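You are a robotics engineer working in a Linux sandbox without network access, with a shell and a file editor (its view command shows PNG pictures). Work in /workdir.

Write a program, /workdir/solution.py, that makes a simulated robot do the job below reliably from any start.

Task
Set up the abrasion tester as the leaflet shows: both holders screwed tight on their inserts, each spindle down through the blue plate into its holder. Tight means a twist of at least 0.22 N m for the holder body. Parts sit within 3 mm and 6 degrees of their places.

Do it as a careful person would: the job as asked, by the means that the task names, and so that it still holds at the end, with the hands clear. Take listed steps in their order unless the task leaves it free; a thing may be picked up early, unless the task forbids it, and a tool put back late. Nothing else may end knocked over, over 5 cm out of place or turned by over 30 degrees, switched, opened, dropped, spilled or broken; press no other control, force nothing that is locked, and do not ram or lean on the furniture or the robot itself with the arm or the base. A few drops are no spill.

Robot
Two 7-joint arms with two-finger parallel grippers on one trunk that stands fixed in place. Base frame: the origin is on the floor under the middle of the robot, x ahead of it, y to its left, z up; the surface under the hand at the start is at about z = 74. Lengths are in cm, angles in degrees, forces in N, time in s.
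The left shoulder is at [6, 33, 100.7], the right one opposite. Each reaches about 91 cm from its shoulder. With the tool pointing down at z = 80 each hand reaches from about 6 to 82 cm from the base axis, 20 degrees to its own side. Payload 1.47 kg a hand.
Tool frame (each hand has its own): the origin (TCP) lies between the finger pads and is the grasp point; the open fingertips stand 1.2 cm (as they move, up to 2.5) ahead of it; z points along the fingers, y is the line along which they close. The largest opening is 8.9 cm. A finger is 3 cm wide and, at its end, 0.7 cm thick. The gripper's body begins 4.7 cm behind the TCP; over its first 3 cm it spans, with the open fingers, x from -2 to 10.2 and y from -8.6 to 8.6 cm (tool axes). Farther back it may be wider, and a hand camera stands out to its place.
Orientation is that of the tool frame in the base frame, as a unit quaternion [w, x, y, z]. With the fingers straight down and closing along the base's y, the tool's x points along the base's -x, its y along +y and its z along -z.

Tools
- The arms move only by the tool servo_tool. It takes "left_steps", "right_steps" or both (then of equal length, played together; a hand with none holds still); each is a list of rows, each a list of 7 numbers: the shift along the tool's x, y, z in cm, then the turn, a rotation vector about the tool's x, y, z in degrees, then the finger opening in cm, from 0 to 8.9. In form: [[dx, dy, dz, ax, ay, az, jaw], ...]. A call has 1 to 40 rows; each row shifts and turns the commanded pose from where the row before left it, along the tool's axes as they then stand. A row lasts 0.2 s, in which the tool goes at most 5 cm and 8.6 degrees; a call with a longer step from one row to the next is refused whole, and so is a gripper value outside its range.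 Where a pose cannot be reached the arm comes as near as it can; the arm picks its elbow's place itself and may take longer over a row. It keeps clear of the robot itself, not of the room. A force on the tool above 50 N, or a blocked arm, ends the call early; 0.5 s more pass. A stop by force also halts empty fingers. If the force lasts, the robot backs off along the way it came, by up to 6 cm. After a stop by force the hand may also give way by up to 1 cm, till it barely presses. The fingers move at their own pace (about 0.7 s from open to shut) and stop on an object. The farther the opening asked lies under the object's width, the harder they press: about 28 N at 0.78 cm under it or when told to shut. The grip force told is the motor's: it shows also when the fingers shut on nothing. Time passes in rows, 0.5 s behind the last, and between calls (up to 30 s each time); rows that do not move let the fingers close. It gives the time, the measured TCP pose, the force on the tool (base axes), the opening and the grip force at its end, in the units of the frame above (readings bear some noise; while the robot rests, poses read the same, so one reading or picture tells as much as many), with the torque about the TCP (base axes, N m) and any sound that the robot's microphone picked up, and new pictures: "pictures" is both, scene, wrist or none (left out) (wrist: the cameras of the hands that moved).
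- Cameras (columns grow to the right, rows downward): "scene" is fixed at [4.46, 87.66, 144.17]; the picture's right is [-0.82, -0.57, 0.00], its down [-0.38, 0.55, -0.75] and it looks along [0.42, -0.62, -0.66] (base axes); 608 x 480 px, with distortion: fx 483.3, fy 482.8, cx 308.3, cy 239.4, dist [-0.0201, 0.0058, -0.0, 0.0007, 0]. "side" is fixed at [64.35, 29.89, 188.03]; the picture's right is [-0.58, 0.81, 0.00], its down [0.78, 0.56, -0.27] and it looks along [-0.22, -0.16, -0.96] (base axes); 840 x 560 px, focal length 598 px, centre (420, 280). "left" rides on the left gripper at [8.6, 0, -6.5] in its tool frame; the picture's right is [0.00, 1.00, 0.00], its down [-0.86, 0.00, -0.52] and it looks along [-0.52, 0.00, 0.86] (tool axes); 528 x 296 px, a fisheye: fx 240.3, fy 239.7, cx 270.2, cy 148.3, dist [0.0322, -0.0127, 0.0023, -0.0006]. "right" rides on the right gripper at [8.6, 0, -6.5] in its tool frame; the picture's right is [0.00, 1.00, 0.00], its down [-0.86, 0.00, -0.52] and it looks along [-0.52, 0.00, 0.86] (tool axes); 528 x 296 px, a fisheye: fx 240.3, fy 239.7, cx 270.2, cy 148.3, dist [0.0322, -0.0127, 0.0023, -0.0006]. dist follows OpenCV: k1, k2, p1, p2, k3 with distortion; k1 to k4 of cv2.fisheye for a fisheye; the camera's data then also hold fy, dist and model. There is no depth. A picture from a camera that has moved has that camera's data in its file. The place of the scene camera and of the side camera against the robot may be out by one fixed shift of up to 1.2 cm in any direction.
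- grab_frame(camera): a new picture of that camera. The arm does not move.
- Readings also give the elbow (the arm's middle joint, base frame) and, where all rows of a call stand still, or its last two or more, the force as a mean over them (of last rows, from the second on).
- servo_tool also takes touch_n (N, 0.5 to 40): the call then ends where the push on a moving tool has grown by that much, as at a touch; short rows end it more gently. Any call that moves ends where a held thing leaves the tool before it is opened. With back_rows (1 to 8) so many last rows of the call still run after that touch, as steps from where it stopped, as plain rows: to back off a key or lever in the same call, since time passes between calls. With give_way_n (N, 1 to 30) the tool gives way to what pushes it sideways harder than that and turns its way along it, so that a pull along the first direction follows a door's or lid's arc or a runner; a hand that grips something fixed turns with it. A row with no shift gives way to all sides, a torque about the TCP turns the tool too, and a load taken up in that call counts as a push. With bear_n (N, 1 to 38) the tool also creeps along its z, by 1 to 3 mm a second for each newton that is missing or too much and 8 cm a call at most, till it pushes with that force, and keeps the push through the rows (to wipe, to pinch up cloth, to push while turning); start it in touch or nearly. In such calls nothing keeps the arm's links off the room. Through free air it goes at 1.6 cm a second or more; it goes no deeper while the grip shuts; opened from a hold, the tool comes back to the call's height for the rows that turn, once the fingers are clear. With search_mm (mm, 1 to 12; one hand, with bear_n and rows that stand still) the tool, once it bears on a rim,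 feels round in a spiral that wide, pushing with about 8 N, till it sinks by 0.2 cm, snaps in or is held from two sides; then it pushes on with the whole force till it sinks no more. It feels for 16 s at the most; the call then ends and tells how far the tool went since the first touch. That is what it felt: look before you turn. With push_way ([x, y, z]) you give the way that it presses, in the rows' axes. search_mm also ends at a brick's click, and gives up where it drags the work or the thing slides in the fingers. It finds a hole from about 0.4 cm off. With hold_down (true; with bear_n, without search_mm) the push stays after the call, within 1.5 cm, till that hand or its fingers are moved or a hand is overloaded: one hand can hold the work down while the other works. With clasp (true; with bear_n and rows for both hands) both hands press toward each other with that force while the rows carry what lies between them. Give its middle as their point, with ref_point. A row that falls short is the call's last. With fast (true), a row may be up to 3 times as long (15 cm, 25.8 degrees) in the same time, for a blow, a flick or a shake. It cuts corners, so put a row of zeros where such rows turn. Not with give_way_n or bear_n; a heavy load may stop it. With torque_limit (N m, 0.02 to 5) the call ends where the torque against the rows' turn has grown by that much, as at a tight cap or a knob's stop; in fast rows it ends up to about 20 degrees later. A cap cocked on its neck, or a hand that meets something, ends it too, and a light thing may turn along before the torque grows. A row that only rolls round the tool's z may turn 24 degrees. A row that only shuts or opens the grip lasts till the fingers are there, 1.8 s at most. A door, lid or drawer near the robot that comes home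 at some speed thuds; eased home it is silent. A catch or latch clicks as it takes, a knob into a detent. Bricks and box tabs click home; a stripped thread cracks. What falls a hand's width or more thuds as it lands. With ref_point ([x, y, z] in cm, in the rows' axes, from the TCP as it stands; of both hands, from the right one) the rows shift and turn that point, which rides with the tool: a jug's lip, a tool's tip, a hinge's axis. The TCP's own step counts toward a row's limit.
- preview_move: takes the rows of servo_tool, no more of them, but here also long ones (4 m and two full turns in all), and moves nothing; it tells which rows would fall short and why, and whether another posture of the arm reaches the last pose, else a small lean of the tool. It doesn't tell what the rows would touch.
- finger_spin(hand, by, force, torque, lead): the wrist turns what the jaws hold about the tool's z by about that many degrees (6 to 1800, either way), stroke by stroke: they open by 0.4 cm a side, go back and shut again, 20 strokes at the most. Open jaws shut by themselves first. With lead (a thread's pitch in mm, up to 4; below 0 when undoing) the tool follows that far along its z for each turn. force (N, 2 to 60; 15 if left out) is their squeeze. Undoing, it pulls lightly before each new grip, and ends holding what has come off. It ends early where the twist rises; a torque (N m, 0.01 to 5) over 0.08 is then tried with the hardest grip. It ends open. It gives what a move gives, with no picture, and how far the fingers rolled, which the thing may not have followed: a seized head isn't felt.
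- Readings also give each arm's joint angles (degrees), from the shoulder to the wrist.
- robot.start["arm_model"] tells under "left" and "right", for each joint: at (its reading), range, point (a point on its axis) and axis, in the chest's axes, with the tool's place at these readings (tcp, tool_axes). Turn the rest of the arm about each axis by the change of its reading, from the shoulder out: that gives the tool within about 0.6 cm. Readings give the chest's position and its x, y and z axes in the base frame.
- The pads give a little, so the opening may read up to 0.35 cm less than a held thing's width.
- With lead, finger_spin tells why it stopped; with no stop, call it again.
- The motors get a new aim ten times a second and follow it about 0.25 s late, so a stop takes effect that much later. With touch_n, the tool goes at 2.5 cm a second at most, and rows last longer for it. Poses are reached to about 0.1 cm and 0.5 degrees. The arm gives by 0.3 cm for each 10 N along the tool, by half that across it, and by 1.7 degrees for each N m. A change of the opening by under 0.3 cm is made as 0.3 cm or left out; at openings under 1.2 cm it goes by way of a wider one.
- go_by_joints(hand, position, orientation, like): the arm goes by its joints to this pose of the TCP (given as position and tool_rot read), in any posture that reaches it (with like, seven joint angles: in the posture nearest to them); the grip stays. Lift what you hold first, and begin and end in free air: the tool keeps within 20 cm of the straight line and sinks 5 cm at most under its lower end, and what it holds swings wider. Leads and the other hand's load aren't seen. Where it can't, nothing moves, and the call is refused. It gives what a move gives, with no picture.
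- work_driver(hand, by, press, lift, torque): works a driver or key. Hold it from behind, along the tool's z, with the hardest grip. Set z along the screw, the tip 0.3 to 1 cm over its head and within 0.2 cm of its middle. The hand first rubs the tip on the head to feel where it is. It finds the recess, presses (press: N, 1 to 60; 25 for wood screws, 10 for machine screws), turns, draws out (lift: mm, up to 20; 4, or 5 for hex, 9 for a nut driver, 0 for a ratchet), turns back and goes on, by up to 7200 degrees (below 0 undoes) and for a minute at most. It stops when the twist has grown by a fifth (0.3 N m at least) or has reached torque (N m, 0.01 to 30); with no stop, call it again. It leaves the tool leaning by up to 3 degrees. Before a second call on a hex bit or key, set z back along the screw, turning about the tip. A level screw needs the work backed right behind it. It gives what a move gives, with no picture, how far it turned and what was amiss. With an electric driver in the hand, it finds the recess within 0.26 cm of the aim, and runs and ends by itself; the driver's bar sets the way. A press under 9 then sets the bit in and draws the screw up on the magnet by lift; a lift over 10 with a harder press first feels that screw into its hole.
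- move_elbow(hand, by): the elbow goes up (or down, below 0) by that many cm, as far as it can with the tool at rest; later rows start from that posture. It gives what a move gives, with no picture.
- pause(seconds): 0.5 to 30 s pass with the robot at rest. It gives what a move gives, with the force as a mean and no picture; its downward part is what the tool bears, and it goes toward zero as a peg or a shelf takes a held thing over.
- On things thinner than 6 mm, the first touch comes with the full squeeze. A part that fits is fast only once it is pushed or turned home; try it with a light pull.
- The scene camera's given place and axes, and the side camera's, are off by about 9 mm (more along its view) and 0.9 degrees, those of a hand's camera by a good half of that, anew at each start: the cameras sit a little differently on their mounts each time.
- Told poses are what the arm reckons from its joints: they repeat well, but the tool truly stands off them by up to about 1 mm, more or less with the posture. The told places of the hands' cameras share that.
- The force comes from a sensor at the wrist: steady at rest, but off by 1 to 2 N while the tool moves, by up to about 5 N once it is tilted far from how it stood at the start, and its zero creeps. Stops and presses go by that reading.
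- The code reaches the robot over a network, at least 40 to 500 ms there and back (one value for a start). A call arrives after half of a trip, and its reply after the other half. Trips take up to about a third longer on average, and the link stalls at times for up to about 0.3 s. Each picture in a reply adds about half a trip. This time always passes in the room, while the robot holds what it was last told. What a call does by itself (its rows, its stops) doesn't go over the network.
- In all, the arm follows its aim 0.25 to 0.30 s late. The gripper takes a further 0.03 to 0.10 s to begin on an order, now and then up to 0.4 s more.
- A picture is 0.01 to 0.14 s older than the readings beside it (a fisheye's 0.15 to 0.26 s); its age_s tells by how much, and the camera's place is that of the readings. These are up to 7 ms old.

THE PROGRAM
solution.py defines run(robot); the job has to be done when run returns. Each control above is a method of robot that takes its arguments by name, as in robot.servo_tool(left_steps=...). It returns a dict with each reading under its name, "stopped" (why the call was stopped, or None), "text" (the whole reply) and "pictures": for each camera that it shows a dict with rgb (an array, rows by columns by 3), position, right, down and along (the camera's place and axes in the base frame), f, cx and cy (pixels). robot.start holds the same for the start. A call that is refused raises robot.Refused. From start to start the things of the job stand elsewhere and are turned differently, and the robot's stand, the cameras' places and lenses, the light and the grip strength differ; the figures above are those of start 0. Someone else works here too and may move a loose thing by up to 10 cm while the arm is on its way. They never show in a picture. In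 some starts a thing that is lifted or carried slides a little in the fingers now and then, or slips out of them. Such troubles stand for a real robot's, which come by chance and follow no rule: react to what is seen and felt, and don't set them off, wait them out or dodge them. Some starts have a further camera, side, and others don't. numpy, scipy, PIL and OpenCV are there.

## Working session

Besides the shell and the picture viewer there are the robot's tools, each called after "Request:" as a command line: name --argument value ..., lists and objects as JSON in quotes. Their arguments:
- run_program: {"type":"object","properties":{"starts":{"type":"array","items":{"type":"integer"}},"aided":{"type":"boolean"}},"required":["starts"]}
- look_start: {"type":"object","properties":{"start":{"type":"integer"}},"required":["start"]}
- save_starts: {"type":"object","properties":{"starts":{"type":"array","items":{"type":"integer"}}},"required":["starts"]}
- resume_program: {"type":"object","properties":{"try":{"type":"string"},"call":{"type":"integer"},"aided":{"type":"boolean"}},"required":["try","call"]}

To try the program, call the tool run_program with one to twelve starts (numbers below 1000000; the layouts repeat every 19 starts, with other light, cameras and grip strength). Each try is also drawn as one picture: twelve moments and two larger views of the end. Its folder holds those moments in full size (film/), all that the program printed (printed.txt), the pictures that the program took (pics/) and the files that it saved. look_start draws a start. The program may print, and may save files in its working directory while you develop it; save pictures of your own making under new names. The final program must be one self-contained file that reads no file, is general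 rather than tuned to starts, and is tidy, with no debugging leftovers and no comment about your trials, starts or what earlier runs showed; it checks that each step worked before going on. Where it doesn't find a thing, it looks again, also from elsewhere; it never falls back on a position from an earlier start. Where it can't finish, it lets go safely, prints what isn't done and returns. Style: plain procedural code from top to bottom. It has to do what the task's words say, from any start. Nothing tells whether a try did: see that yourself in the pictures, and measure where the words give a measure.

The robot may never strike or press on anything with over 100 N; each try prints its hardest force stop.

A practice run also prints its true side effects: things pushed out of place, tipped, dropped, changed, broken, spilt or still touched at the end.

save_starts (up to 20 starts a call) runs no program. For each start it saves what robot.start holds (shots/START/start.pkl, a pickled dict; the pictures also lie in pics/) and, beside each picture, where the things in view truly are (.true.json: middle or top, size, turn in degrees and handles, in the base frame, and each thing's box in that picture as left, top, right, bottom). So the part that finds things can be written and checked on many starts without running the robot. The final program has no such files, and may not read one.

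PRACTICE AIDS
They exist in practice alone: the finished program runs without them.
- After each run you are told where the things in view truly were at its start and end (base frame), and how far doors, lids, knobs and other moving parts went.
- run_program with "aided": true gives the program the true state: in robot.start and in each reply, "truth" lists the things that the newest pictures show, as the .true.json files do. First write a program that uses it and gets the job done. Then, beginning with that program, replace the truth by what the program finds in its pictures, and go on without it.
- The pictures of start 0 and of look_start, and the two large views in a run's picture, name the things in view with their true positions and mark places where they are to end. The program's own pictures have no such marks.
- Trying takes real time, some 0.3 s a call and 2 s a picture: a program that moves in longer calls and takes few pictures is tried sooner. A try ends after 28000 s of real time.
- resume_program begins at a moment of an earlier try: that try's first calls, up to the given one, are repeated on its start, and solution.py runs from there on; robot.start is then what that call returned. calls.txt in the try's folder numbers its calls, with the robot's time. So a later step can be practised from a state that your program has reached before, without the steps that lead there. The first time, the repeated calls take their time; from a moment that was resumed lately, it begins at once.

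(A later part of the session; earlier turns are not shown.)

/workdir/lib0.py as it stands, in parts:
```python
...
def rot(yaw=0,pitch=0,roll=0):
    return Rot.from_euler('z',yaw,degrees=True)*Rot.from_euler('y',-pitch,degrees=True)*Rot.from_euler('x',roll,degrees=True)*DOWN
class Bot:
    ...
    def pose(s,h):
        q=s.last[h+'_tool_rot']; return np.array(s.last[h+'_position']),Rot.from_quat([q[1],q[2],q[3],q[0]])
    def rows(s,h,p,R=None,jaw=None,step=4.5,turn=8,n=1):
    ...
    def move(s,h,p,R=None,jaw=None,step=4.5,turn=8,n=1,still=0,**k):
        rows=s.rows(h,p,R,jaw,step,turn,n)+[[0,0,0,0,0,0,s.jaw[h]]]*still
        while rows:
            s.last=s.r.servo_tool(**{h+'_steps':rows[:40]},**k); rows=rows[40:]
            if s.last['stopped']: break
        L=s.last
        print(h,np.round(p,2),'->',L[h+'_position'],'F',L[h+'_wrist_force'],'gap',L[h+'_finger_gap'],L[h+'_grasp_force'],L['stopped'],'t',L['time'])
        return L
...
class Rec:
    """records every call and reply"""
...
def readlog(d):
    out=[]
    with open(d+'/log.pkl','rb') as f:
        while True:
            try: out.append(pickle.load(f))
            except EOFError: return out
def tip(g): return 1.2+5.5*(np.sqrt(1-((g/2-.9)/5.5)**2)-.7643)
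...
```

View /workdir/v/a.png

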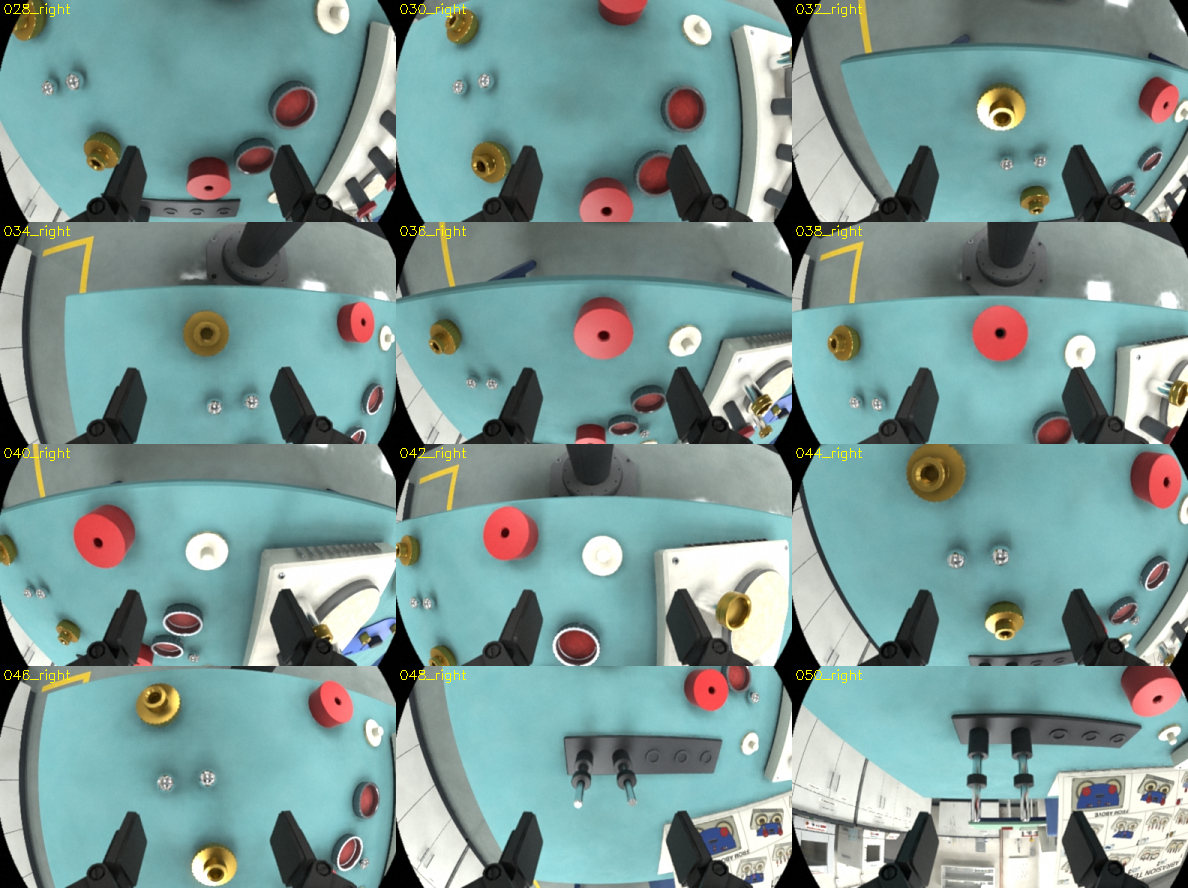

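```bash
cd /workdir; cat > exp2.py <<'EOF'
from exp1 import *
def tr(b,cams=('side',)):
    out=[]
    for c in cams: out+=b.r.grab_frame(camera=c)['truth']
    return out
def near(b,name,xy,cam):
    T=[t for t in tr(b,(cam,)) if name in t['name']]
    return min(T,key=lambda t:np.hypot(t['centre'][0]-xy[0],t['centre'][1]-xy[1])) if T else None
def rl(b,h,rows,**k):
    b.jaw[h]=rows[-1][6]
    b.last=b.r.servo_tool(**{h+'_steps':rows},**k); return b.last
def state(b,h,D,tag):
    T=tr(b,(h,)); L=b.last
    s=[(t['name'][-4:],t['centre'],t['yaw'],t['tilt']) for t in T if np.hypot(t['centre'][0]-D[0],t['centre'][1]-D[1])<3 and t['name'][-4:] not in('ring',)]
    print('#',tag,s,L[h+'_position'],L.get(h+'_mean force',L[h+'_wrist_force']),L[h+'_torque'],L[h+'_finger_gap'],(L['stopped'] or '')[:60],L.get('sound'))
def rings(b,D,E):
    def th(n): return [t['centre'] for t in b.r.grab_frame(camera='side')['truth'] if n in t['name']]
    b.move('right',[30,-15,95],rot(-90,25))
    for k,(T,yaw,sg,c) in enumerate(((E,90,1,(35.1,41)),(D,20,1,(37.3,60)))):
        c=np.array([t for t in th('ring') if t[2]<76][0][:2]); o=rot(yaw).apply([0,sg,0])[:2]
        c=c+o*5.55; T=T+o*5.55
        b.move('left',[c[0],c[1],92],rot(yaw),jaw=2.5)
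        b.move('left',[c[0],c[1],80],rot(yaw),still=2)
        b.move('left',[c[0],c[1],75.4-.6+tip(.9)],rot(yaw),step=1,still=2)
        b.move('left',b.pose('left')[0],rot(yaw),jaw=0,still=5)
        b.move('left',[c[0],c[1],90],rot(yaw),step=2,still=4)
        b.move('left',[*T,90],rot(yaw),still=2)
        b.move('left',[*T,83.3],rot(yaw),step=2,still=3)
        b.move('left',[*T,80.5],rot(yaw),step=.2,touch_n=4)
        b.move('left',b.pose('left')[0]+[0,0,.1],rot(yaw),jaw=2,still=4)
        b.move('left',[*T,92],rot(yaw))
def goyaw(b,h,p,y0,y1,**k):
    n=int(abs(y1-y0)//120)+1
    p0=b.pose(h)[0]
    for i in range(1,n+1): b.move(h,p0+(np.array(p)-p0)*i/n,rot(y0+(y1-y0)*i/n),**k)
def carry(b,h,name,c,w,zt,E,zp,yaw,yaw2=None,keep=False,open_by=2.5,hz=94):
    yaw2=yaw if yaw2 is None else yaw2
    b.move(h,[c[0],c[1],hz],rot(yaw),jaw=min(8.9,w+open_by))
    t=near(b,name,c,h); c=t['centre'] if t and np.hypot(t['centre'][0]-c[0],t['centre'][1]-c[1])<10 else c
    b.move(h,[c[0],c[1],zt+tip(w)+5],rot(yaw),still=2)
    b.move(h,[c[0],c[1],zt+tip(w)+5],rot(yaw),still=2,pictures='wrist')
    b.move(h,[c[0],c[1],zt+tip(w)],rot(yaw),step=1,still=2)
    rl(b,h,[[0]*6+[max(0,w-1)]]*5)
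    b.move(h,[c[0],c[1],zt+tip(w)+5],rot(yaw),step=1)
    b.move(h,[c[0],c[1],hz],rot(yaw),step=2,still=4,pictures='wrist')
    b.move(h,[*E,hz],rot(yaw2),still=2)
    b.move(h,[*E,zp+tip(w)+1],rot(yaw2),step=2,still=3)
    b.move(h,[*E,zp+tip(w)+1],rot(yaw2),step=2,still=3,pictures='wrist'); state(b,h,E,name+' over')
    b.move(h,[*E,zp+tip(w)-1],rot(yaw2),step=.2,touch_n=3); state(b,h,E,name+' down')
    if keep: return
    rl(b,h,[[0]*6+[w+1]]*4)
    b.move(h,[*E,hz],rot(yaw2)); state(b,h,E,name+' left')
def screw(b,h,E,y0,push=.5):
    for k in range(7):
        rl(b,h,[[0,0,push/2,0,0,0,1]]*2+[[0]*6+[1]]*3); state(b,h,E,'push')
        z=b.pose(h)[0][2]
        L=rl(b,h,[[0,0,.1*15/360,0,0,15,1]]*20+[[0]*6+[1]]*2,torque_limit=.08); state(b,h,E,'turn')
        if L['stopped']: break
        rl(b,h,[[0,0,-push/2,0,0,0,1]]*2+[[0]*6+[1]]*2); state(b,h,E,'ease')
        z=b.pose(h)[0][2]
        rl(b,h,[[0]*6+[3.4]]*2+[[0,0,-.4,0,0,0,3.4],[0]*6+[3.4]]+[[0,0,0,0,0,-20,3.4]]*15+[[0]*6+[3.4]]*2); state(b,h,E,'back')
        b.move(h,[*E,z+.05],rot(y0),still=2)
        b.move(h,[*E,z+.05],rot(y0),still=2)
        rl(b,h,[[0]*6+[1]]*4)
EOF
cat > solution.py <<'EOF'
import sys,os
sys.path.insert(0,'/workdir')
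from exp2 import *
def run(robot):
    sys.stdout=open('out.txt','w',buffering=1)
    b=Bot(Rec(robot))
    D=np.array([40.95,19.8]); E=np.array([40.9,4.2])
    rings(b,D,E)
    b.move('left',[35,45,95],rot(20))
    h='right'; b.move(h,[40,-10,95],rot(-20))
    carry(b,h,'cup',(58.7,.2),4.8,74.25,E,79.05,-20)
    carry(b,h,'insert',(40.4,-21.8),1.2,74.9,E,79.9,-20)
    carry(b,h,'body',(48.1,-29.6),2.2,75.9,E,81.8,-20,keep=True)
    screw(b,h,E,-20)
    for i in range(8):
        rl(b,h,[[0,0,.1,0,0,0,1]]+[[0]*6+[1]]*3); state(b,h,E,'more')
        if b.last['right_mean force'][2]>40: break
    for i in range(6):
        rl(b,h,[[0,0,0,0,0,2,1]]*2+[[0]*6+[1]]*3); state(b,h,E,'tight')
    rl(b,h,[[0,0,-.3,0,0,0,1]]*4+[[0]*6+[1]]*2); state(b,h,E,'ease')
    rl(b,h,[[0]*6+[3.4]]*3+[[0,0,-2,0,0,0,3.4]]*4); state(b,h,E,'end')
EOF
```

```text
(no output)
```

Request:
run_program --starts '[8]' --aided true

```text
start 8: the program ran to its end; ended at 275 s after 153 calls; force stops 0; side effects: none; picture: runs/015_start8/film.png
truly, at the start (base frame, cm): abrasion tester base middle [43.0, 12.0, 79.4], turned -90.0 degrees; guide plate middle [62.2, 48.9, 75.6], turned 179.0 degrees; steel ball middle [62.0, 8.2, 74.9], turned 44.0 degrees; steel ball middle [27.6, -17.0, 74.9], turned -174.0 degrees; steel ball middle [46.7, -20.9, 74.9], turned -89.0 degrees; clamp ring middle [35.1, 41.0, 74.7], turned 85.0 degrees; specimen cup middle [28.3, 22.7, 74.7], turned 94.0 degrees; pressing insert middle [28.6, 3.4, 74.9], turned -34.0 degrees; spindle middle [58.5, -23.2, 79.4], turned -90.0 degrees; loading weight middle [37.2, -9.9, 75.3], turned -66.0 degrees; clamp ring middle [37.3, 60.0, 74.7], turned 152.0 degrees; specimen cup middle [58.7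, 0.2, 74.7], turned 129.0 degrees; pressing insert middle [40.4, -21.8, 74.9], turned 93.0 degrees; spindle middle [58.5, -27.8, 79.4], turned -90.0 degrees; loading weight middle [33.6, -17.9, 75.3], turned 170.0 degrees; holder body middle [48.1, -29.6, 75.6], turned -24.0 degrees
truly, at the end (base frame, cm): abrasion tester base middle [43.0, 12.0, 79.4], turned -90.0 degrees; guide plate middle [62.2, 48.9, 75.6], turned 179.0 degrees; steel ball middle [62.0, 8.2, 74.9], turned 44.0 degrees; steel ball middle [27.6, -17.0, 74.9], turned -174.0 degrees; steel ball middle [46.7, -20.9, 74.9], turned -89.0 degrees; clamp ring middle [40.9, 4.2, 78.1], turned 85.0 degrees; specimen cup middle [28.3, 22.7, 74.7], turned 94.0 degrees; pressing insert middle [28.6, 3.4, 74.9], turned -34.0 degrees; spindle middle [58.5, -23.2, 79.4], turned -90.0 degrees; loading weight middle [37.2, -9.9, 75.3], turned -66.0 degrees; clamp ring middle [41.0, 19.9, 78.1], turned 152.0 degrees; specimen cup middle [41.1, 4.3, 79.5], turned -26.0 degrees; pressing insert middle [41.1, 4.3, 80.0], turned -64.0 degrees; spindle middle [58.5, -27.8, 79.4], turned -90.0 degrees; loading weight middle [33.6, -17.9, 75.3], turned 170.0 degrees; holder body middle [41.1, 4.3, 81.2], turned -177.0 degrees
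```

```bash
cd /workdir; grep '^#' runs/015_start8/out.txt | sed "s/'//g; s/, /,/g" | cut -c1-230
```

```text
# cup over [( cup,[41.0,4.3,80.6],129.0,0)] [40.97,4.26,82.35] [-0.25,0.74,-0.98] [-0.1,-0.02,0.0] 4.72  None
# cup down [( cup,[41.0,4.3,79.5],129.0,0)] [40.96,4.25,81.29] [0.2,0.4,0.2] [-0.03,-0.01,0.0] 4.72 stopped in row 8 (right hand): the force on the tool changed None
# cup left [( cup,[41.0,4.3,79.5],129.0,0)] [40.94,4.22,94.03] [-0.2,0.2,-0.1] [-0.02,-0.01,0.0] 5.8  None
# insert over [( cup,[41.0,4.3,79.5],129.0,0),(sert,[41.0,4.2,81.0],92.0,1)] [40.91,4.2,83.36] [-0.18,0.51,-0.16] [-0.07,0.0,0.0] 1.24  None
# insert down [( cup,[41.0,4.3,79.5],129.0,0),(sert,[41.1,4.2,80.1],92.0,0)] [40.96,4.22,82.45] [0.1,0.3,0.2] [-0.06,0.0,0.0] 1.24 stopped in row 7 (right hand): the force on the tool changed None
# insert left [( cup,[40.9,4.2,79.5],129.0,0),(sert,[41.0,4.2,80.0],92.0,0)] [40.75,4.12,93.92] [0.0,0.5,0.3] [-0.06,0.01,0.0] 2.23  None
# body over [( cup,[40.9,4.2,79.5],129.0,0),(sert,[40.9,4.2,80.0],92.0,0),(body,[40.8,4.3,82.5],-25.0,0)] [40.84,4.23,85.26] [-0.18,0.23,-1.4] [-0.01,0.0,0.0] 2.21  None
# body down [( cup,[40.9,4.3,79.5],129.0,0),(sert,[40.9,4.3,80.1],92.0,0),(body,[40.9,4.3,81.5],-25.0,0)] [40.94,4.21,84.31] [0.2,0.4,-0.5] [0.05,-0.06,-0.01] 2.21 stopped in row 7 (right hand): the force on the tool changed None
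# push [( cup,[40.9,4.3,79.5],129.0,0),(sert,[40.9,4.4,80.0],92.0,0),(body,[40.9,4.3,81.5],-25.0,0)] [40.96,4.24,84.31] [-2.28,-2.31,7.79] [-0.02,0.04,0.01] 2.21  None
# turn [( cup,[41.1,4.2,79.5],116.0,0),(sert,[41.0,4.3,80.0],79.0,0),(body,[41.1,4.2,81.5],35.0,0)] [41.06,4.23,84.27] [1.18,0.24,5.95] [-0.07,-0.07,0.01] 2.21  None
# ease [( cup,[40.9,4.2,79.5],116.0,0),(sert,[40.9,4.2,80.1],79.0,0),(body,[40.9,4.2,81.5],35.0,0)] [40.93,4.18,84.29] [-0.08,0.24,-1.54] [-0.02,-0.02,0.0] 2.21  None
# back [( cup,[40.9,4.2,79.5],116.0,0),(sert,[40.9,4.2,80.0],79.0,0),(body,[40.9,4.2,81.5],35.0,0)] [40.93,4.24,84.8] [-0.23,0.12,-0.23] [-0.01,-0.02,0.0] 3.36  None
# push [( cup,[41.0,4.3,79.5],116.0,0),(sert,[41.0,4.3,80.0],79.0,0),(body,[41.0,4.3,81.5],35.0,0)] [41.0,4.22,84.38] [-2.59,-2.59,9.45] [-0.14,0.05,-0.01] 2.16  None
# turn [( cup,[41.1,4.4,79.5],113.0,0),(sert,[41.1,4.4,80.0],76.0,0),(body,[41.1,4.4,81.4],108.0,0)] [41.07,4.31,84.33] [-0.12,1.67,6.57] [-0.08,-0.08,0.02] 2.04  None
# ease [( cup,[40.9,4.2,79.5],113.0,0),(sert,[40.9,4.2,80.1],76.0,0),(body,[40.9,4.2,81.4],108.0,0)] [40.91,4.17,84.32] [0.33,0.18,0.3] [-0.03,-0.1,-0.01] 2.04  None
# back [( cup,[40.9,4.2,79.5],113.0,0),(sert,[40.9,4.3,80.0],76.0,0),(body,[40.9,4.2,81.4],107.0,0)] [40.93,4.2,84.78] [-0.48,0.53,-0.14] [-0.06,-0.06,-0.01] 3.4  None
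# push [( cup,[41.0,4.3,79.5],112.0,0),(sert,[41.0,4.3,80.0],76.0,0),(body,[41.0,4.3,81.4],107.0,0)] [40.93,4.23,84.38] [-2.86,-2.56,9.59] [-0.12,0.04,0.0] 2.16  None
# turn [( cup,[41.1,4.4,79.5],109.0,0),(sert,[41.1,4.4,80.0],72.0,0),(body,[41.1,4.4,81.3],166.0,0)] [41.03,4.33,84.25] [0.15,1.6,6.2] [0.05,-0.05,0.01] 2.16  None
# ease [( cup,[41.0,4.3,79.6],109.0,0),(sert,[40.9,4.3,80.2],72.0,0),(body,[41.0,4.3,81.4],166.0,0)] [40.94,4.22,84.39] [-0.44,0.53,0.1] [-0.11,-0.08,-0.01] 2.16  None
# back [( cup,[41.0,4.3,79.5],108.0,0),(sert,[40.9,4.3,80.0],71.0,0),(body,[41.0,4.3,81.3],165.0,0)] [40.89,4.21,84.71] [-0.33,0.39,-0.08] [-0.05,-0.04,-0.01] 3.44  None
# push [( cup,[41.0,4.3,79.5],108.0,0),(sert,[41.0,4.3,80.0],71.0,0),(body,[41.0,4.3,81.3],165.0,0)] [40.94,4.25,84.4] [-3.09,-2.38,9.6] [-0.16,0.0,0.0] 2.21  None
# turn [( cup,[41.1,4.2,79.5],29.0,0),(sert,[41.1,4.3,80.0],-8.0,0),(body,[41.1,4.2,81.2],-118.0,0)] [41.05,4.21,84.2] [-0.16,0.31,5.6] [-0.16,0.0,0.03] 2.04  None
# ease [( cup,[41.0,4.2,79.7],29.0,0),(sert,[41.0,4.2,80.2],-8.0,0),(body,[41.0,4.2,81.4],-117.0,0)] [40.94,4.13,84.35] [-0.53,0.59,0.07] [-0.08,-0.1,0.0] 2.04  None
# back [( cup,[41.0,4.2,79.5],29.0,0),(sert,[41.0,4.2,80.0],-8.0,0),(body,[41.0,4.2,81.2],-117.0,0)] [40.94,4.15,84.91] [-0.23,0.52,-0.16] [-0.05,-0.03,0.0] 3.4  None
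# push [( cup,[41.1,4.3,79.5],29.0,0),(sert,[41.1,4.3,80.0],-8.0,0),(body,[41.1,4.3,81.2],-118.0,0)] [40.95,4.27,84.37] [-2.83,-2.08,9.17] [-0.14,0.03,-0.01] 2.16  None
# turn [( cup,[41.2,4.2,79.5],-5.0,0),(sert,[41.2,4.2,80.0],-42.0,0),(body,[41.2,4.2,81.2],-152.0,0)] [41.06,4.21,84.39] [-0.4,-0.8,1.3] [-0.11,-0.01,0.0] 2.16 stopped in row 3 (right hand): the torque grew by the amount None
# more [( cup,[41.2,4.3,79.5],-5.0,0),(sert,[41.2,4.3,80.0],-42.0,0),(body,[41.2,4.3,81.2],-152.0,0)] [41.08,4.31,84.37] [-0.41,-0.7,2.14] [-0.1,-0.02,-0.01] 2.16  None
# more [( cup,[41.2,4.3,79.5],-5.0,0),(sert,[41.2,4.3,80.0],-42.0,0),(body,[41.2,4.3,81.2],-152.0,0)] [41.09,4.32,84.37] [-1.14,-1.2,4.41] [-0.11,-0.01,-0.01] 2.16  None
# more [( cup,[41.2,4.3,79.5],-5.0,0),(sert,[41.2,4.3,80.0],-42.0,0),(body,[41.2,4.3,81.2],-152.0,0)] [41.1,4.33,84.36] [-1.86,-1.9,6.52] [-0.16,0.02,-0.01] 2.16  None
# more [( cup,[41.2,4.3,79.5],-5.0,0),(sert,[41.2,4.4,80.0],-42.0,0),(body,[41.2,4.3,81.2],-152.0,0)] [41.12,4.36,84.36] [-2.5,-2.47,8.49] [-0.16,0.03,-0.02] 2.16  None
# more [( cup,[41.2,4.4,79.5],-5.0,0),(sert,[41.2,4.4,80.0],-42.0,0),(body,[41.2,4.4,81.2],-152.0,0)] [41.13,4.38,84.36] [-1.67,-2.11,9.58] [-0.17,0.01,-0.01] 2.16  None
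# more [( cup,[41.2,4.4,79.5],-5.0,0),(sert,[41.3,4.4,80.0],-42.0,0),(body,[41.2,4.4,81.2],-152.0,0)] [41.14,4.41,84.36] [-2.25,-2.7,11.5] [-0.17,0.01,-0.01] 2.16  None
# more [( cup,[41.2,4.4,79.5],-5.0,0),(sert,[41.3,4.4,80.0],-42.0,0),(body,[41.2,4.4,81.2],-152.0,0)] [41.16,4.42,84.34] [-3.26,-2.26,12.9] [-0.14,0.05,0.02] 2.16  None
# more [( cup,[41.3,4.4,79.5],-6.0,0),(sert,[41.3,4.4,80.0],-43.0,0),(body,[41.3,4.4,81.2],-153.0,0)] [41.18,4.44,84.31] [-2.85,-1.74,12.49] [-0.13,0.05,0.01] 2.16  None
# tight [( cup,[41.3,4.5,79.5],-7.0,0),(sert,[41.3,4.5,80.0],-44.0,0),(body,[41.3,4.5,81.2],-156.0,0)] [41.22,4.47,84.28] [-1.44,-0.85,12.19] [-0.08,0.03,0.03] 2.16  None
# tight [( cup,[41.3,4.5,79.5],-10.0,0),(sert,[41.4,4.5,80.0],-48.0,0),(body,[41.3,4.5,81.2],-160.0,0)] [41.26,4.49,84.28] [-0.22,0.48,11.42] [-0.08,0.03,0.02] 2.16  None
# tight [( cup,[41.4,4.5,79.5],-14.0,0),(sert,[41.4,4.5,80.0],-51.0,0),(body,[41.4,4.5,81.2],-164.0,0)] [41.27,4.46,84.26] [-0.05,0.26,11.48] [-0.11,-0.01,0.03] 2.16  None
# tight [( cup,[41.3,4.5,79.5],-17.0,0),(sert,[41.3,4.5,80.0],-55.0,0),(body,[41.3,4.5,81.2],-168.0,0)] [41.24,4.49,84.25] [-0.01,0.53,11.22] [-0.07,0.0,0.02] 2.16  None
# tight [( cup,[41.3,4.5,79.5],-21.0,0),(sert,[41.4,4.5,80.0],-59.0,0),(body,[41.3,4.5,81.2],-172.0,0)] [41.25,4.49,84.24] [0.18,0.45,10.9] [-0.1,0.05,0.01] 2.16  None
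# tight [( cup,[41.3,4.5,79.5],-24.0,0),(sert,[41.4,4.5,80.0],-62.0,0),(body,[41.3,4.5,81.2],-175.0,0)] [41.26,4.46,84.23] [-0.02,0.37,11.93] [-0.09,0.01,0.03] 2.16  None
# ease [( cup,[41.1,4.3,79.9],-25.0,0),(sert,[41.1,4.3,80.5],-63.0,0),(body,[41.1,4.3,81.7],-175.0,0)] [41.04,4.32,84.68] [-0.25,0.37,-2.35] [-0.06,-0.04,-0.01] 2.16  None
# end [( cup,[41.1,4.3,79.5],-26.0,0),(sert,[41.1,4.3,80.0],-64.0,0),(body,[41.1,4.3,81.2],-177.0,0)] [41.0,4.29,92.68] [-0.4,0.4,-0.2] [-0.05,-0.05,-0.01] 3.44  None
```

```bash
cd /workdir; python -c "
from lib0 import *
L=readlog('runs/015_start8')
for i,(n,a,r) in enumerate(L):
  if n=='servo_tool' and 'right_steps' in a and 90<i<126:
    s=np.array(a['right_steps']); print(i,len(s),s[:,:6].sum(0).round(2),s[-1,6],r['right_position'],r['right_tool_rot'],r['right_wrist_force'],r['right_joint angles'],r['time'])
"; sed -n 100,112p runs/015_start8/calls.txt
```

```text
91 21 [   0.     0.    -0.4    0.     0.  -300. ] 3.4 [40.93, 4.2, 84.78] [-0.001, 0.175, 0.985, 0.002] [-0.4, 0.5, -0.2] [75.5, 18.6, -30.5, 117.1, 13.1, 47.4, -122.3] 182.1
93 3 [ 0.03 -0.01  0.41  0.21 -0.15 -0.15] 3.4 [40.88, 4.18, 84.38] [0.001, 0.176, 0.984, 0.0] [-0.4, 0.2, -0.1] [78.0, 19.6, -33.0, 117.1, 14.2, 47.1, -122.9] 183.9
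94 3 [-0.01  0.03  0.01  0.02  0.11 -0.28] 3.4 [40.88, 4.18, 84.39] [0.001, 0.172, 0.985, 0.0] [-0.3, 0.2, 0.1] [77.9, 19.5, -32.9, 117.1, 14.2, 47.1, -123.3] 185.3
95 4 [0 0 0 0 0 0] 1 [40.88, 4.18, 84.39] [0.001, 0.172, 0.985, 0.0] [-0.2, 0.1, 0.1] [77.9, 19.5, -32.9, 117.2, 14.2, 47.1, -123.4] 187.1
96 5 [0.  0.  0.5 0.  0.  0. ] 1.0 [40.93, 4.23, 84.38] [0.001, 0.172, 0.985, 0.0] [-2.7, -2.4, 9.6] [77.8, 19.7, -32.7, 117.0, 14.2, 47.1, -123.4] 188.9
98 22 [0.e+00 0.e+00 8.e-02 0.e+00 0.e+00 3.e+02] 1.0 [41.03, 4.33, 84.25] [0.002, -0.343, 0.939, 0.001] [0.3, 1.5, 6.1] [112.4, 52.6, -79.4, 113.0, 57.4, 68.0, 149.4] 197.3
100 4 [ 0.   0.  -0.5  0.   0.   0. ] 1.0 [40.94, 4.22, 84.39] [-0.001, -0.343, 0.939, -0.001] [-0.6, 0.8, -0.1] [112.5, 52.5, -79.6, 112.8, 56.9, 68.5, 149.7] 200.1
102 21 [   0.     0.    -0.4    0.     0.  -300. ] 3.4 [40.89, 4.21, 84.71] [0.001, 0.172, 0.985, -0.001] [-0.3, 0.4, -0.1] [78.4, 19.3, -33.3, 117.0, 14.0, 47.6, -123.2] 206.9
104 3 [-0.01 -0.01  0.27 -0.09  0.13  0.19] 3.4 [40.89, 4.19, 84.51] [-0.001, 0.172, 0.985, 0.002] [-0.5, 0.5, 0.0] [77.9, 19.4, -33.0, 117.2, 14.7, 47.2, -123.9] 208.7
105 3 [-0.01  0.01  0.07  0.21 -0.15  0.19] 3.4 [40.89, 4.2, 84.4] [0.002, 0.176, 0.984, -0.001] [-0.4, 0.5, 0.1] [78.3, 19.6, -33.2, 117.1, 14.3, 47.2, -122.9] 210.3
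106 4 [0 0 0 0 0 0] 1 [40.89, 4.2, 84.41] [0.002, 0.176, 0.984, -0.001] [-0.6, 0.5, 0.3] [78.3, 19.6, -33.2, 117.1, 14.3, 47.2, -122.9] 212.1
107 5 [0.  0.  0.5 0.  0.  0. ] 1.0 [40.94, 4.25, 84.4] [0.001, 0.176, 0.984, 0.0] [-3.0, -2.3, 9.5] [78.1, 19.7, -33.1, 116.9, 14.4, 47.2, -123.0] 213.9
109 22 [0.e+00 0.e+00 8.e-02 0.e+00 0.e+00 3.e+02] 1.0 [41.05, 4.21, 84.2] [0.002, -0.34, 0.941, 0.001] [0.0, -0.1, 5.7] [112.4, 52.6, -79.4, 113.1, 57.4, 68.0, 149.6] 222.3
111 4 [ 0.   0.  -0.5  0.   0.   0. ] 1.0 [40.94, 4.13, 84.35] [0.001, -0.34, 0.94, 0.0] [-0.6, 0.6, 0.1] [112.7, 52.4, -79.7, 113.3, 57.2, 68.1, 149.6] 225.1
113 21 [   0.     0.    -0.4    0.     0.  -300. ] 3.4 [40.94, 4.15, 84.91] [-0.001, 0.177, 0.984, 0.0] [-0.3, 0.4, -0.1] [78.4, 19.1, -33.6, 116.9, 14.2, 48.0, -123.0] 230.8
115 3 [ 0.05  0.03  0.51 -0.02 -0.11 -0.39] 3.4 [40.92, 4.25, 84.37] [-0.001, 0.173, 0.985, 0.0] [-0.2, 0.5, -0.1] [78.1, 19.7, -33.1, 117.0, 14.6, 47.3, -123.6] 232.6
116 3 [ 0.   -0.05 -0.03 -0.02 -0.11  0.08] 3.4 [40.92, 4.25, 84.38] [-0.001, 0.173, 0.985, 0.0] [-0.1, 0.4, 0.0] [78.1, 19.7, -33.1, 117.0, 14.6, 47.3, -123.6] 234.0
117 4 [0 0 0 0 0 0] 1 [40.92, 4.26, 84.38] [-0.001, 0.173, 0.985, 0.0] [0.1, 0.6, -0.1] [78.1, 19.7, -33.1, 116.9, 14.6, 47.3, -123.6] 235.8
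118 5 [0.  0.  0.5 0.  0.  0. ] 1.0 [40.95, 4.27, 84.37] [-0.001, 0.173, 0.985, 0.001] [-2.7, -1.9, 9.1] [77.9, 19.8, -33.0, 116.9, 14.7, 47.3, -123.7] 237.6
120 22 [0.e+00 0.e+00 8.e-02 0.e+00 0.e+00 3.e+02] 1.0 [41.06, 4.21, 84.39] [0.001, 0.449, 0.893, 0.002] [-0.4, -0.8, 1.3] [83.1, 21.1, -38.7, 116.9, 17.6, 47.5, -92.3] 239.6
122 4 [0.  0.  0.1 0.  0.  0. ] 1.0 [41.08, 4.31, 84.37] [0.001, 0.45, 0.893, 0.002] [-0.5, -0.5, 2.4] [83.1, 21.2, -38.6, 116.7, 17.7, 47.5, -92.2] 241.6
124 4 [0.  0.  0.1 0.  0.  0. ] 1.0 [41.09, 4.32, 84.37] [0.001, 0.45, 0.893, 0.002] [-1.2, -1.2, 4.4] [83.0, 21.2, -38.5, 116.7, 17.7, 47.6, -92.2] 243.6
100 200.1 s servo_tool
101 200.3 s grab_frame
102 206.9 s servo_tool
103 207.1 s grab_frame
104 208.7 s servo_tool
105 210.3 s servo_tool
106 212.1 s servo_tool
107 213.9 s servo_tool
108 214.2 s grab_frame
109 222.3 s servo_tool
110 222.6 s grab_frame
111 225.1 s servo_tool
112 225.3 s grab_frame
```

```bash
cd /workdir; cat >> exp2.py <<'EOF'
def wr(L,h): return np.array(L[h+'_mean force']),np.array(L[h+'_torque'])
def step(b,h,d,w=(0,0,0),spin=0,n=1,jaw=1,**k):
    R=b.pose(h)[1].inv(); d=R.apply(d)/n; w=R.apply(w)/n
    return rl(b,h,[[*map(float,d),float(w[0]),float(w[1]),spin/n,jaw]]*n+[[0]*6+[jaw]]*3,**k)
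def press(b,h,E,F,F0,T0,n=14):
    tot=np.zeros(3)
    for i in range(n):
        f,t=wr(b.last,h); f=f-F0; t=t-T0; p,R=b.pose(h); z=R.apply([0,0,1]); tilt=np.degrees(np.cross(z,[0,0,-1]))
        tb=t-np.cross([0,0,-.055],f)
        print('# press',i,'p',p,'f',f.round(1),'tb',tb.round(2),'tilt',tilt.round(2),'tot',tot.round(2))
        if abs(f[2]-F)<2 and np.hypot(*f[:2])<1.5: break
        dz=np.clip((F-f[2])*.04,-.4,.4)
        d=np.r_[.6*(E-p[:2])+.03*f[:2],-dz]
        if tot[2]<-.5: d[:2]+=tot[:2]/-tot[2]*dz
        tot+=d
        step(b,h,d,.5*tilt)
    return tot
EOF
cat > solution.py <<'EOF'
import sys,os
sys.path.insert(0,'/workdir')
from exp2 import *
def run(robot):
    sys.stdout=open('out.txt','w',buffering=1)
    b=Bot(Rec(robot)); h='right'
    E=np.array([40.9,4.2])
    rl(b,h,[[0]*6+[3.4]]*2+[[0,0,-.4,0,0,0,3.4],[0]*6+[3.4]]+[[0,0,0,0,0,20,3.4]]*6+[[0]*6+[3.4]]*2)
    for i in range(2): b.move(h,[*E,84.3],rot(-140),still=4)
    F0,T0=wr(b.last,h)
    rl(b,h,[[0]*6+[1]]*5)
    tot=press(b,h,E,44,F0,T0); state(b,h,E,'pressed')
    for i in range(8):
        step(b,h,[0,0,0],spin=4,n=2); state(b,h,E,'tight')
    press(b,h,E,44,F0,T0)
    L=step(b,h,[0,0,0],spin=30,n=10); state(b,h,E,'tight')
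    L=step(b,h,[0,0,0],spin=30,n=10,torque_limit=.2); state(b,h,E,'tight')
    step(b,h,-tot,n=4); state(b,h,E,'ease')
    rl(b,h,[[0]*6+[3.4]]*3+[[0,0,-2,0,0,0,3.4]]*4); state(b,h,E,'end')
EOF
```

```text
(no output)
```

Request:
resume_program --try "runs/015_start8" --call 117 --aided true

```text
start 8: the program ran to its end; ended at 295 s after 42 calls; force stops 0; side effects: none; picture: runs/016_start8/film.png
truly, at the start (base frame, cm): abrasion tester base middle [43.0, 12.0, 79.4], turned -90.0 degrees; guide plate middle [62.2, 48.9, 75.6], turned 179.0 degrees; steel ball middle [62.0, 8.2, 74.9], turned 44.0 degrees; steel ball middle [27.6, -17.0, 74.9], turned -174.0 degrees; steel ball middle [46.7, -20.9, 74.9], turned -89.0 degrees; clamp ring middle [35.1, 41.0, 74.7], turned 85.0 degrees; specimen cup middle [28.3, 22.7, 74.7], turned 94.0 degrees; pressing insert middle [28.6, 3.4, 74.9], turned -34.0 degrees; spindle middle [58.5, -23.2, 79.4], turned -90.0 degrees; loading weight middle [37.2, -9.9, 75.3], turned -66.0 degrees; clamp ring middle [37.3, 60.0, 74.7], turned 152.0 degrees; specimen cup middle [58.7, 0.2, 74.7], turned 129.0 degrees; pressing insert middle [40.4, -21.8, 74.9], turned 93.0 degrees; spindle middle [58.5, -27.8, 79.4], turned -90.0 degrees; loading weight middle [33.6, -17.9, 75.3], turned 170.0 degrees; holder body middle [48.1, -29.6, 75.6], turned -24.0 degrees
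truly, at the end (base frame, cm): abrasion tester base middle [43.0, 12.0, 79.4], turned -90.0 degrees; guide plate middle [62.2, 48.9, 75.6], turned 179.0 degrees; steel ball middle [62.0, 8.2, 74.9], turned 44.0 degrees; steel ball middle [27.6, -17.0, 74.9], turned -174.0 degrees; steel ball middle [46.7, -20.9, 74.9], turned -89.0 degrees; clamp ring middle [40.9, 4.2, 78.1], turned 85.0 degrees; specimen cup middle [28.3, 22.7, 74.7], turned 94.0 degrees; pressing insert middle [28.6, 3.4, 74.9], turned -34.0 degrees; spindle middle [58.5, -23.2, 79.4], turned -90.0 degrees; loading weight middle [37.2, -9.9, 75.3], turned -66.0 degrees; clamp ring middle [41.0, 19.9, 78.1], turned 152.0 degrees; specimen cup middle [41.9, 5.0, 79.5], turned -20.0 degrees; pressing insert middle [42.0, 5.1, 80.0], turned -58.0 degrees; spindle middle [58.5, -27.8, 79.4], turned -90.0 degrees; loading weight middle [33.6, -17.9, 75.3], turned 170.0 degrees; holder body middle [41.9, 5.0, 81.2], turned 177.0 degrees
```

```bash
cd /workdir; grep '^#' $(ls -d runs/* | tail -1)/out.txt | sed "s/'//g; s/, /,/g" | cut -c1-230
```

```text
# press 0 p [40.91  4.22 84.3 ] f [ 0.2 -0.   0. ] tb [0.01 0.02 0.  ] tilt [-0.19  0.18  0.  ] tot [0. 0. 0.]
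# press 1 p [40.94  4.24 84.3 ] f [-2.4 -2.3  8.3] tb [ 0.02 -0.06  0.  ] tilt [-0.19  0.18  0.  ] tot [-0.   -0.01 -0.4 ]
# press 2 p [40.95  4.26 84.29] f [-2.5 -1.8 14.5] tb [ 0.09 -0.08 -0.03] tilt [0.03 0.25 0.  ] tot [-0.1  -0.11 -0.8 ]
# press 3 p [40.98  4.26 84.15] f [-1.7 -0.9 18.5] tb [ 0.07 -0.08 -0.01] tilt [-0.2   0.54  0.  ] tot [-0.25 -0.25 -1.2 ]
# press 4 p [40.98  4.24 84.14] f [ 0.8  0.7 22.8] tb [0.   0.02 0.01] tilt [-0.63  0.38  0.  ] tot [-0.43 -0.4  -1.6 ]
# press 5 p [40.99  4.25 84.13] f [-0.4 -0.4 30.2] tb [ 0.04 -0.02 -0.01] tilt [-0.48  0.31  0.  ] tot [-0.56 -0.5  -2.  ]
# press 6 p [40.97  4.23 84.11] f [ 1.   1.3 35.8] tb [-0.04  0.07 -0.01] tilt [-0.77  0.45  0.  ] tot [-0.74 -0.64 -2.4 ]
# press 7 p [40.97  4.24 84.1 ] f [ 0.6  0.9 41.3] tb [-0.01  0.01 -0.01] tilt [-0.45  0.57  0.  ] tot [-0.85 -0.7  -2.73]
# press 8 p [40.98  4.23 84.1 ] f [ 1.6  1.4 42.7] tb [-0.02  0.07  0.01] tilt [-0.44  0.21  0.  ] tot [-0.91 -0.73 -2.83]
# press 9 p [40.97  4.28 84.09] f [ 1.4 -0.7 44.9] tb [0.08 0.17 0.01] tilt [0.11 0.04 0.  ] tot [-0.93 -0.72 -2.89]
# press 10 p [40.96  4.27 84.09] f [ 1.7  1.1 42.8] tb [-0.02  0.12 -0.01] tilt [0.07 0.15 0.  ] tot [-0.92 -0.78 -2.85]
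# press 11 p [40.96  4.27 84.09] f [ 0.8  0.4 45. ] tb [ 0.02  0.12 -0.01] tilt [0.07 0.15 0.  ] tot [-0.92 -0.8  -2.9 ]
# pressed [( cup,[41.0,4.3,79.5],29.0,0),(sert,[41.0,4.4,80.0],-8.0,0),(body,[41.0,4.3,81.2],-118.0,0)] [40.96,4.27,84.09] [0.27,0.87,44.92] [-0.01,-0.01,-0.01] 2.04  None
# tight [( cup,[41.0,4.3,79.5],28.0,0),(sert,[41.0,4.4,80.0],-9.0,0),(body,[41.0,4.3,81.2],-121.0,0)] [40.96,4.25,84.08] [0.2,1.13,44.61] [-0.09,-0.07,0.03] 2.04  None
# tight [( cup,[41.0,4.3,79.5],28.0,0),(sert,[41.0,4.4,80.0],-9.0,0),(body,[41.0,4.3,81.2],-125.0,0)] [40.95,4.26,84.08] [0.9,0.85,44.54] [0.0,0.03,0.04] 2.04  None
# tight [( cup,[41.0,4.3,79.5],28.0,0),(sert,[41.0,4.4,80.0],-10.0,0),(body,[41.0,4.3,81.2],-129.0,0)] [40.93,4.26,84.08] [0.59,1.08,44.52] [-0.05,-0.06,0.06] 2.04  None
# tight [( cup,[41.0,4.3,79.5],27.0,0),(sert,[41.0,4.4,80.0],-11.0,0),(body,[41.0,4.3,81.2],-133.0,0)] [40.94,4.27,84.07] [0.51,0.9,44.88] [0.05,-0.03,0.09] 2.04  None
# tight [( cup,[41.0,4.3,79.5],25.0,0),(sert,[41.0,4.3,80.0],-12.0,0),(body,[41.0,4.3,81.2],-136.0,0)] [40.92,4.25,84.07] [0.39,0.99,44.72] [-0.06,-0.11,0.14] 2.04  None
# tight [( cup,[41.0,4.3,79.5],22.0,0),(sert,[41.0,4.3,80.0],-16.0,0),(body,[41.0,4.3,81.2],-140.0,0)] [40.92,4.24,84.07] [1.21,1.77,42.57] [0.04,-0.05,0.15] 2.04  None
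# tight [( cup,[41.0,4.3,79.5],18.0,0),(sert,[41.0,4.3,80.0],-20.0,0),(body,[41.0,4.3,81.2],-144.0,0)] [40.88,4.21,84.05] [0.89,1.69,43.07] [-0.09,-0.1,0.15] 2.04  None
# tight [( cup,[41.0,4.2,79.5],14.0,0),(sert,[41.0,4.3,80.0],-23.0,0),(body,[41.0,4.2,81.2],-148.0,0)] [40.88,4.2,84.05] [1.18,1.91,43.0] [-0.12,-0.13,0.11] 2.04  None
# press 0 p [40.88  4.2  84.05] f [ 1.8  1.5 43. ] tb [-0.15  0.05  0.11] tilt [-0.11 -0.01 -0.  ] tot [0. 0. 0.]
# press 1 p [40.88  4.2  84.05] f [-1.1 -0.1 46.3] tb [-0.05 -0.06  0.01] tilt [-0.11 -0.12 -0.  ] tot [ 0.06  0.04 -0.04]
# press 2 p [40.88  4.21 84.05] f [-0.   0.4 43.9] tb [ 0.08  0.05 -0.01] tilt [0.11 0.01 0.  ] tot [0.04 0.04 0.05]
# tight [( cup,[40.9,4.2,79.5],-15.0,0),(sert,[40.9,4.3,80.0],-53.0,0),(body,[40.9,4.2,81.2],-178.0,0)] [40.83,4.24,84.05] [-1.74,2.28,43.8] [0.04,-0.03,0.17] 2.04  None
# tight [( cup,[40.9,4.2,79.5],-16.0,0),(sert,[40.9,4.3,80.0],-53.0,0),(body,[40.9,4.2,81.2],-179.0,0)] [40.81,4.22,84.1] [-0.1,0.0,0.4] [-0.07,0.0,-0.01] 2.04 stopped in row 2 (right hand): the torque grew by the amount None
# ease [( cup,[41.9,5.0,82.3],-16.0,0),(sert,[41.9,5.0,82.9],-54.0,0),(body,[41.9,5.0,84.1],-179.0,0)] [41.83,5.01,86.99] [-0.4,0.49,-2.33] [-0.09,-0.06,-0.02] 2.04  None
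# end [( cup,[41.9,5.0,79.5],-20.0,0),(sert,[42.0,5.1,80.0],-58.0,0),(body,[41.9,5.0,81.2],177.0,0)] [41.76,5.09,94.88] [-0.4,0.4,0.0] [-0.05,-0.05,-0.01] 3.4  None
```

```bash
cd /workdir; for r in 011 012 013; do echo == $r; sed -n 5,40p runs/${r}_start8/solution.py | cut -c1-220; grep -h '^#' runs/${r}_start8/out.txt runs/${r}_start8/printed.txt 2>/dev/null | tail -22 | sed "s/'//g; s/, /,/g" | cut -c1-200; done
```

```text
== 011
    b=Bot(Rec(robot)); h='right'
    b.move('right',[35,-15,95],rot(-30))
    stack(b,[40.95,4.22])
    show(b,h,'cup','body','insert')
    for k in range(7):
        for F in (12,12):
            b.last=b.r.servo_tool(right_steps=[[0,0,0,0,0,0,1]]*3+[[0,0,0,0,0,8,1]]*15,bear_n=F,torque_limit=.35)
            show(b,h,'cup','body','insert')
        b.last=b.r.servo_tool(right_steps=[[0,0,-.3,0,0,0,3]]*2+[[0,0,0,0,0,0,3]]*2)
        p=b.pose(h)[0]
        b.move(h,p,rot(-130),turn=8)
        b.move(h,[41,4.3,p[2]-.1],rot(-10),turn=8)
        b.move(h,[41,4.3,p[2]-.1],rot(-10),jaw=1,still=4)
        print('regrip');show(b,h,'cup','body','insert')
== 012
    b=Bot(Rec(robot)); h='right'
    b.move('right',[35,-15,95],rot(-30))
    stack(b,[40.95,4.22])
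    show(b,h,'cup','body')
    for k in range(6):
        for F in (12,12):
            b.last=b.r.servo_tool(right_steps=[[0,0,0,0,0,0,1]]*3+[[0,0,0,0,0,8,1]]*15,bear_n=F,torque_limit=.35)
            show(b,h,'cup','body')
        b.last=b.r.servo_tool(right_steps=[[0,0,-.3,0,0,0,3]]*2+[[0,0,0,0,0,0,3]]*2)
        p=b.pose(h)[0]
        b.move(h,p,rot(-130),turn=8,jaw=3)
        b.move(h,[41,4.3,p[2]-.1],rot(-10),turn=8)
        b.move(h,[41,4.3,p[2]-.1],rot(-10),jaw=1,still=4)
        print('regrip');show(b,h,'cup','body')
    print('x'*1500)
== 013
    sys.stdout=open('out.txt','w',buffering=1)
    b=Bot(Rec(robot)); h='right'
    b.move('right',[35,-15,95],rot(-30))
    stack(b,[40.95,4.22])
    show(b,h,'cup','body')
    tight=0
    for k in range(10):
        F=[10,20,30,38,38][tight]
        z0=b.r.grab_frame(camera='right')['truth']
        b.last=b.r.servo_tool(right_steps=[[0,0,0,0,0,0,1]]*6,bear_n=F)
        for i in range(2 if not tight else 4):
            b.last=b.r.servo_tool(right_steps=[[0,0,0,0,0,8 if not tight else 3,1]]*(18 if not tight else 6),bear_n=F,torque_limit=.35)
            show(b,h,'cup','body')
        if abs(b.last[h+'_torque'][2])>.06 or tight: tight+=1
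        if tight>3: break
        b.move(h,b.pose(h)[0]+[0,0,.3],jaw=3.2,still=3)
        T=[t for t in b.r.grab_frame(camera='right')['truth'] if 'body' in t['name']][0]['centre']
        p=np.array([T[0],T[1]-.06,T[2]+3.0])
        b.move(h,p,Rot.from_euler('z',60,degrees=True)*b.pose(h)[1] if not tight else None)
        b.move(h,p,rot(-130))
        b.move(h,p,rot(-10),still=2)
        b.move(h,p,rot(-10),jaw=1,still=4)
        print('regrip');show(b,h,'cup','body')
```

```bash
cd /workdir; grep -v '^right\|^left' runs/013_start8/out.txt | tail -34 | sed "s/'//g; s/, /,/g" | paste - - | cut -c1-230; python -c "
from lib0 import *
L=readlog('runs/016_start8')
for i,(n,a,r) in enumerate(L[-8:]):
  if n=='servo_tool': print(r['stopped'],r['right_torque'],r['time'])
print(L[-6][2]['text'][:900])
"
```

```text
     [42.45,5.41,84.14] [0.8,1.1,11.3] [-0.15,-0.04,0.07] 2.04 None 301.3	regrip
[( cup,[42.4,5.5,79.5],21.0,0),(body,[42.4,5.4,81.2],-139.0,0)]	     [42.43,5.37,84.19] [0.0,1.1,0.4] [-0.15,-0.03,0.01] 2.21 None 315.7
[( cup,[42.7,5.7,79.5],20.0,0),(body,[42.7,5.7,81.2],-141.0,0)]	     [42.74,5.56,84.01] [-3.2,-3.4,21.0] [-0.34,0.04,0.08] 2.04 None 320.4
[( cup,[42.8,5.9,79.5],5.0,0),(body,[42.8,5.9,81.2],-158.0,0)]	     [42.9,5.74,84.03] [0.1,-0.2,19.6] [-0.16,-0.06,0.12] 2.04 None 322.8
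[( cup,[42.9,5.9,79.5],-12.0,0),(body,[42.9,5.9,81.2],-176.0,0)]	     [42.96,5.68,84.03] [-0.3,-2.1,22.4] [-0.25,0.08,0.14] 2.04 None 325.2
[( cup,[42.9,5.9,79.5],-29.0,0),(body,[42.9,5.9,81.2],166.0,0)]	     [42.93,5.67,84.05] [-0.4,-2.1,22.5] [-0.13,0.15,0.11] 2.04 None 328.0
regrip	[( cup,[41.8,6.0,79.5],-3.0,0),(body,[41.8,6.0,81.2],-168.0,0)]
     [42.81,5.76,84.08] [-1.8,0.5,1.5] [0.01,-0.04,0.03] 2.04 None 339.6	[( cup,[42.5,6.8,79.5],-19.0,0),(body,[42.5,6.8,81.2],175.0,0)]
     [43.39,6.19,84.07] [-2.6,-2.8,30.3] [-0.22,0.27,0.19] 2.04 None 344.6	[( cup,[42.7,7.1,79.5],-36.0,0),(body,[42.7,7.1,81.2],157.0,0)]
     [43.4,6.21,84.06] [-0.8,-1.9,29.4] [-0.11,0.27,0.21] 2.04 None 347.4	[( cup,[43.0,7.2,79.5],-54.0,0),(body,[43.0,7.2,81.2],139.0,0)]
     [43.43,6.16,84.05] [-0.3,-2.9,28.9] [-0.1,0.34,0.21] 2.04 None 351.0	[( cup,[43.3,7.5,79.5],-71.0,0),(body,[43.3,7.5,81.2],121.0,0)]
     [43.41,6.31,84.06] [-1.8,-1.3,28.2] [0.2,0.21,0.25] 2.04 None 354.1	regrip
[( cup,[42.1,7.7,79.5],-1.0,0),(body,[42.1,7.7,81.3],-169.0,0)]	     [43.34,7.37,84.12] [-0.1,0.7,-1.7] [-0.1,-0.05,-0.01] 2.04 None 365.6
[( cup,[42.8,8.8,79.5],-17.0,0),(body,[42.7,8.8,81.2],175.0,0)]	     [43.89,8.12,84.03] [-3.8,-3.7,37.5] [-0.25,0.49,0.25] 2.04 None 371.1
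[( cup,[43.1,9.2,79.5],-34.0,0),(body,[43.1,9.2,81.2],158.0,0)]	     [43.97,8.15,84.03] [-2.5,-2.9,37.3] [-0.05,0.44,0.33] 2.04 None 373.5
[( cup,[43.4,9.5,79.5],-51.0,0),(body,[43.4,9.5,81.2],141.0,0)]	     [43.98,8.23,84.0] [-3.0,-2.3,37.8] [0.02,0.44,0.27] 2.08 None 376.1
[( cup,[43.8,9.7,79.5],-68.0,0),(body,[43.8,9.7,81.2],123.0,0)]	     [43.95,8.29,84.02] [-3.4,-2.9,38.9] [0.04,0.36,0.27] 2.04 None 378.5
None [0.04, -0.03, 0.17] 287.1
stopped in row 2 (right hand): the torque grew by the amount asked; the commanded pose is now the measured one [-0.07, 0.0, -0.01] 288.5
None [-0.09, -0.06, -0.02] 291.1
None [-0.05, -0.05, -0.01] 294.7
time: 288.5
left_position: [34.97, 44.9, 95.0]
left_tool_rot: [-0.001, -0.174, 0.985, -0.001]
left_wrist_force: [0.3, 0.4, -0.3]
left_torque: [-0.04, 0.05, -0.01]
left_finger_gap: 1.99
left_grasp_force: 0.1
left_joint angles: [41.6, -52.9, -51.8, 144.7, -39.7, 78.1, -145.9]
left_elbow: [-7.3, 50.29, 121.01]
right_position: [40.81, 4.22, 84.1]
right_tool_rot: [0.002, 0.981, -0.193, 0.001]
right_wrist_force: [-0.1, 0.0, 0.4]
right_torque: [-0.07, 0.0, -0.01]
right_finger_gap: 2.04
right_grasp_force: 21.6
right_joint angles: [104.8, 34.6, -64.3, 115.3, 38.5, 55.0, 42.8]
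right_elbow: [5.79, -13.88, 123.51]
right joints allow a turn about the tool's z of: [150.0, -240.0]
chest position: [0.01, 0.0, 100.71]
chest axes: [[1.0, 0.0, 0.0], [0.0, 1.0, -0.0002], [0.0, 0.0002, 1.0]]
stopped in row 2 (right hand): the torque grew by the amount asked; the commanded pose is now the measured one
```

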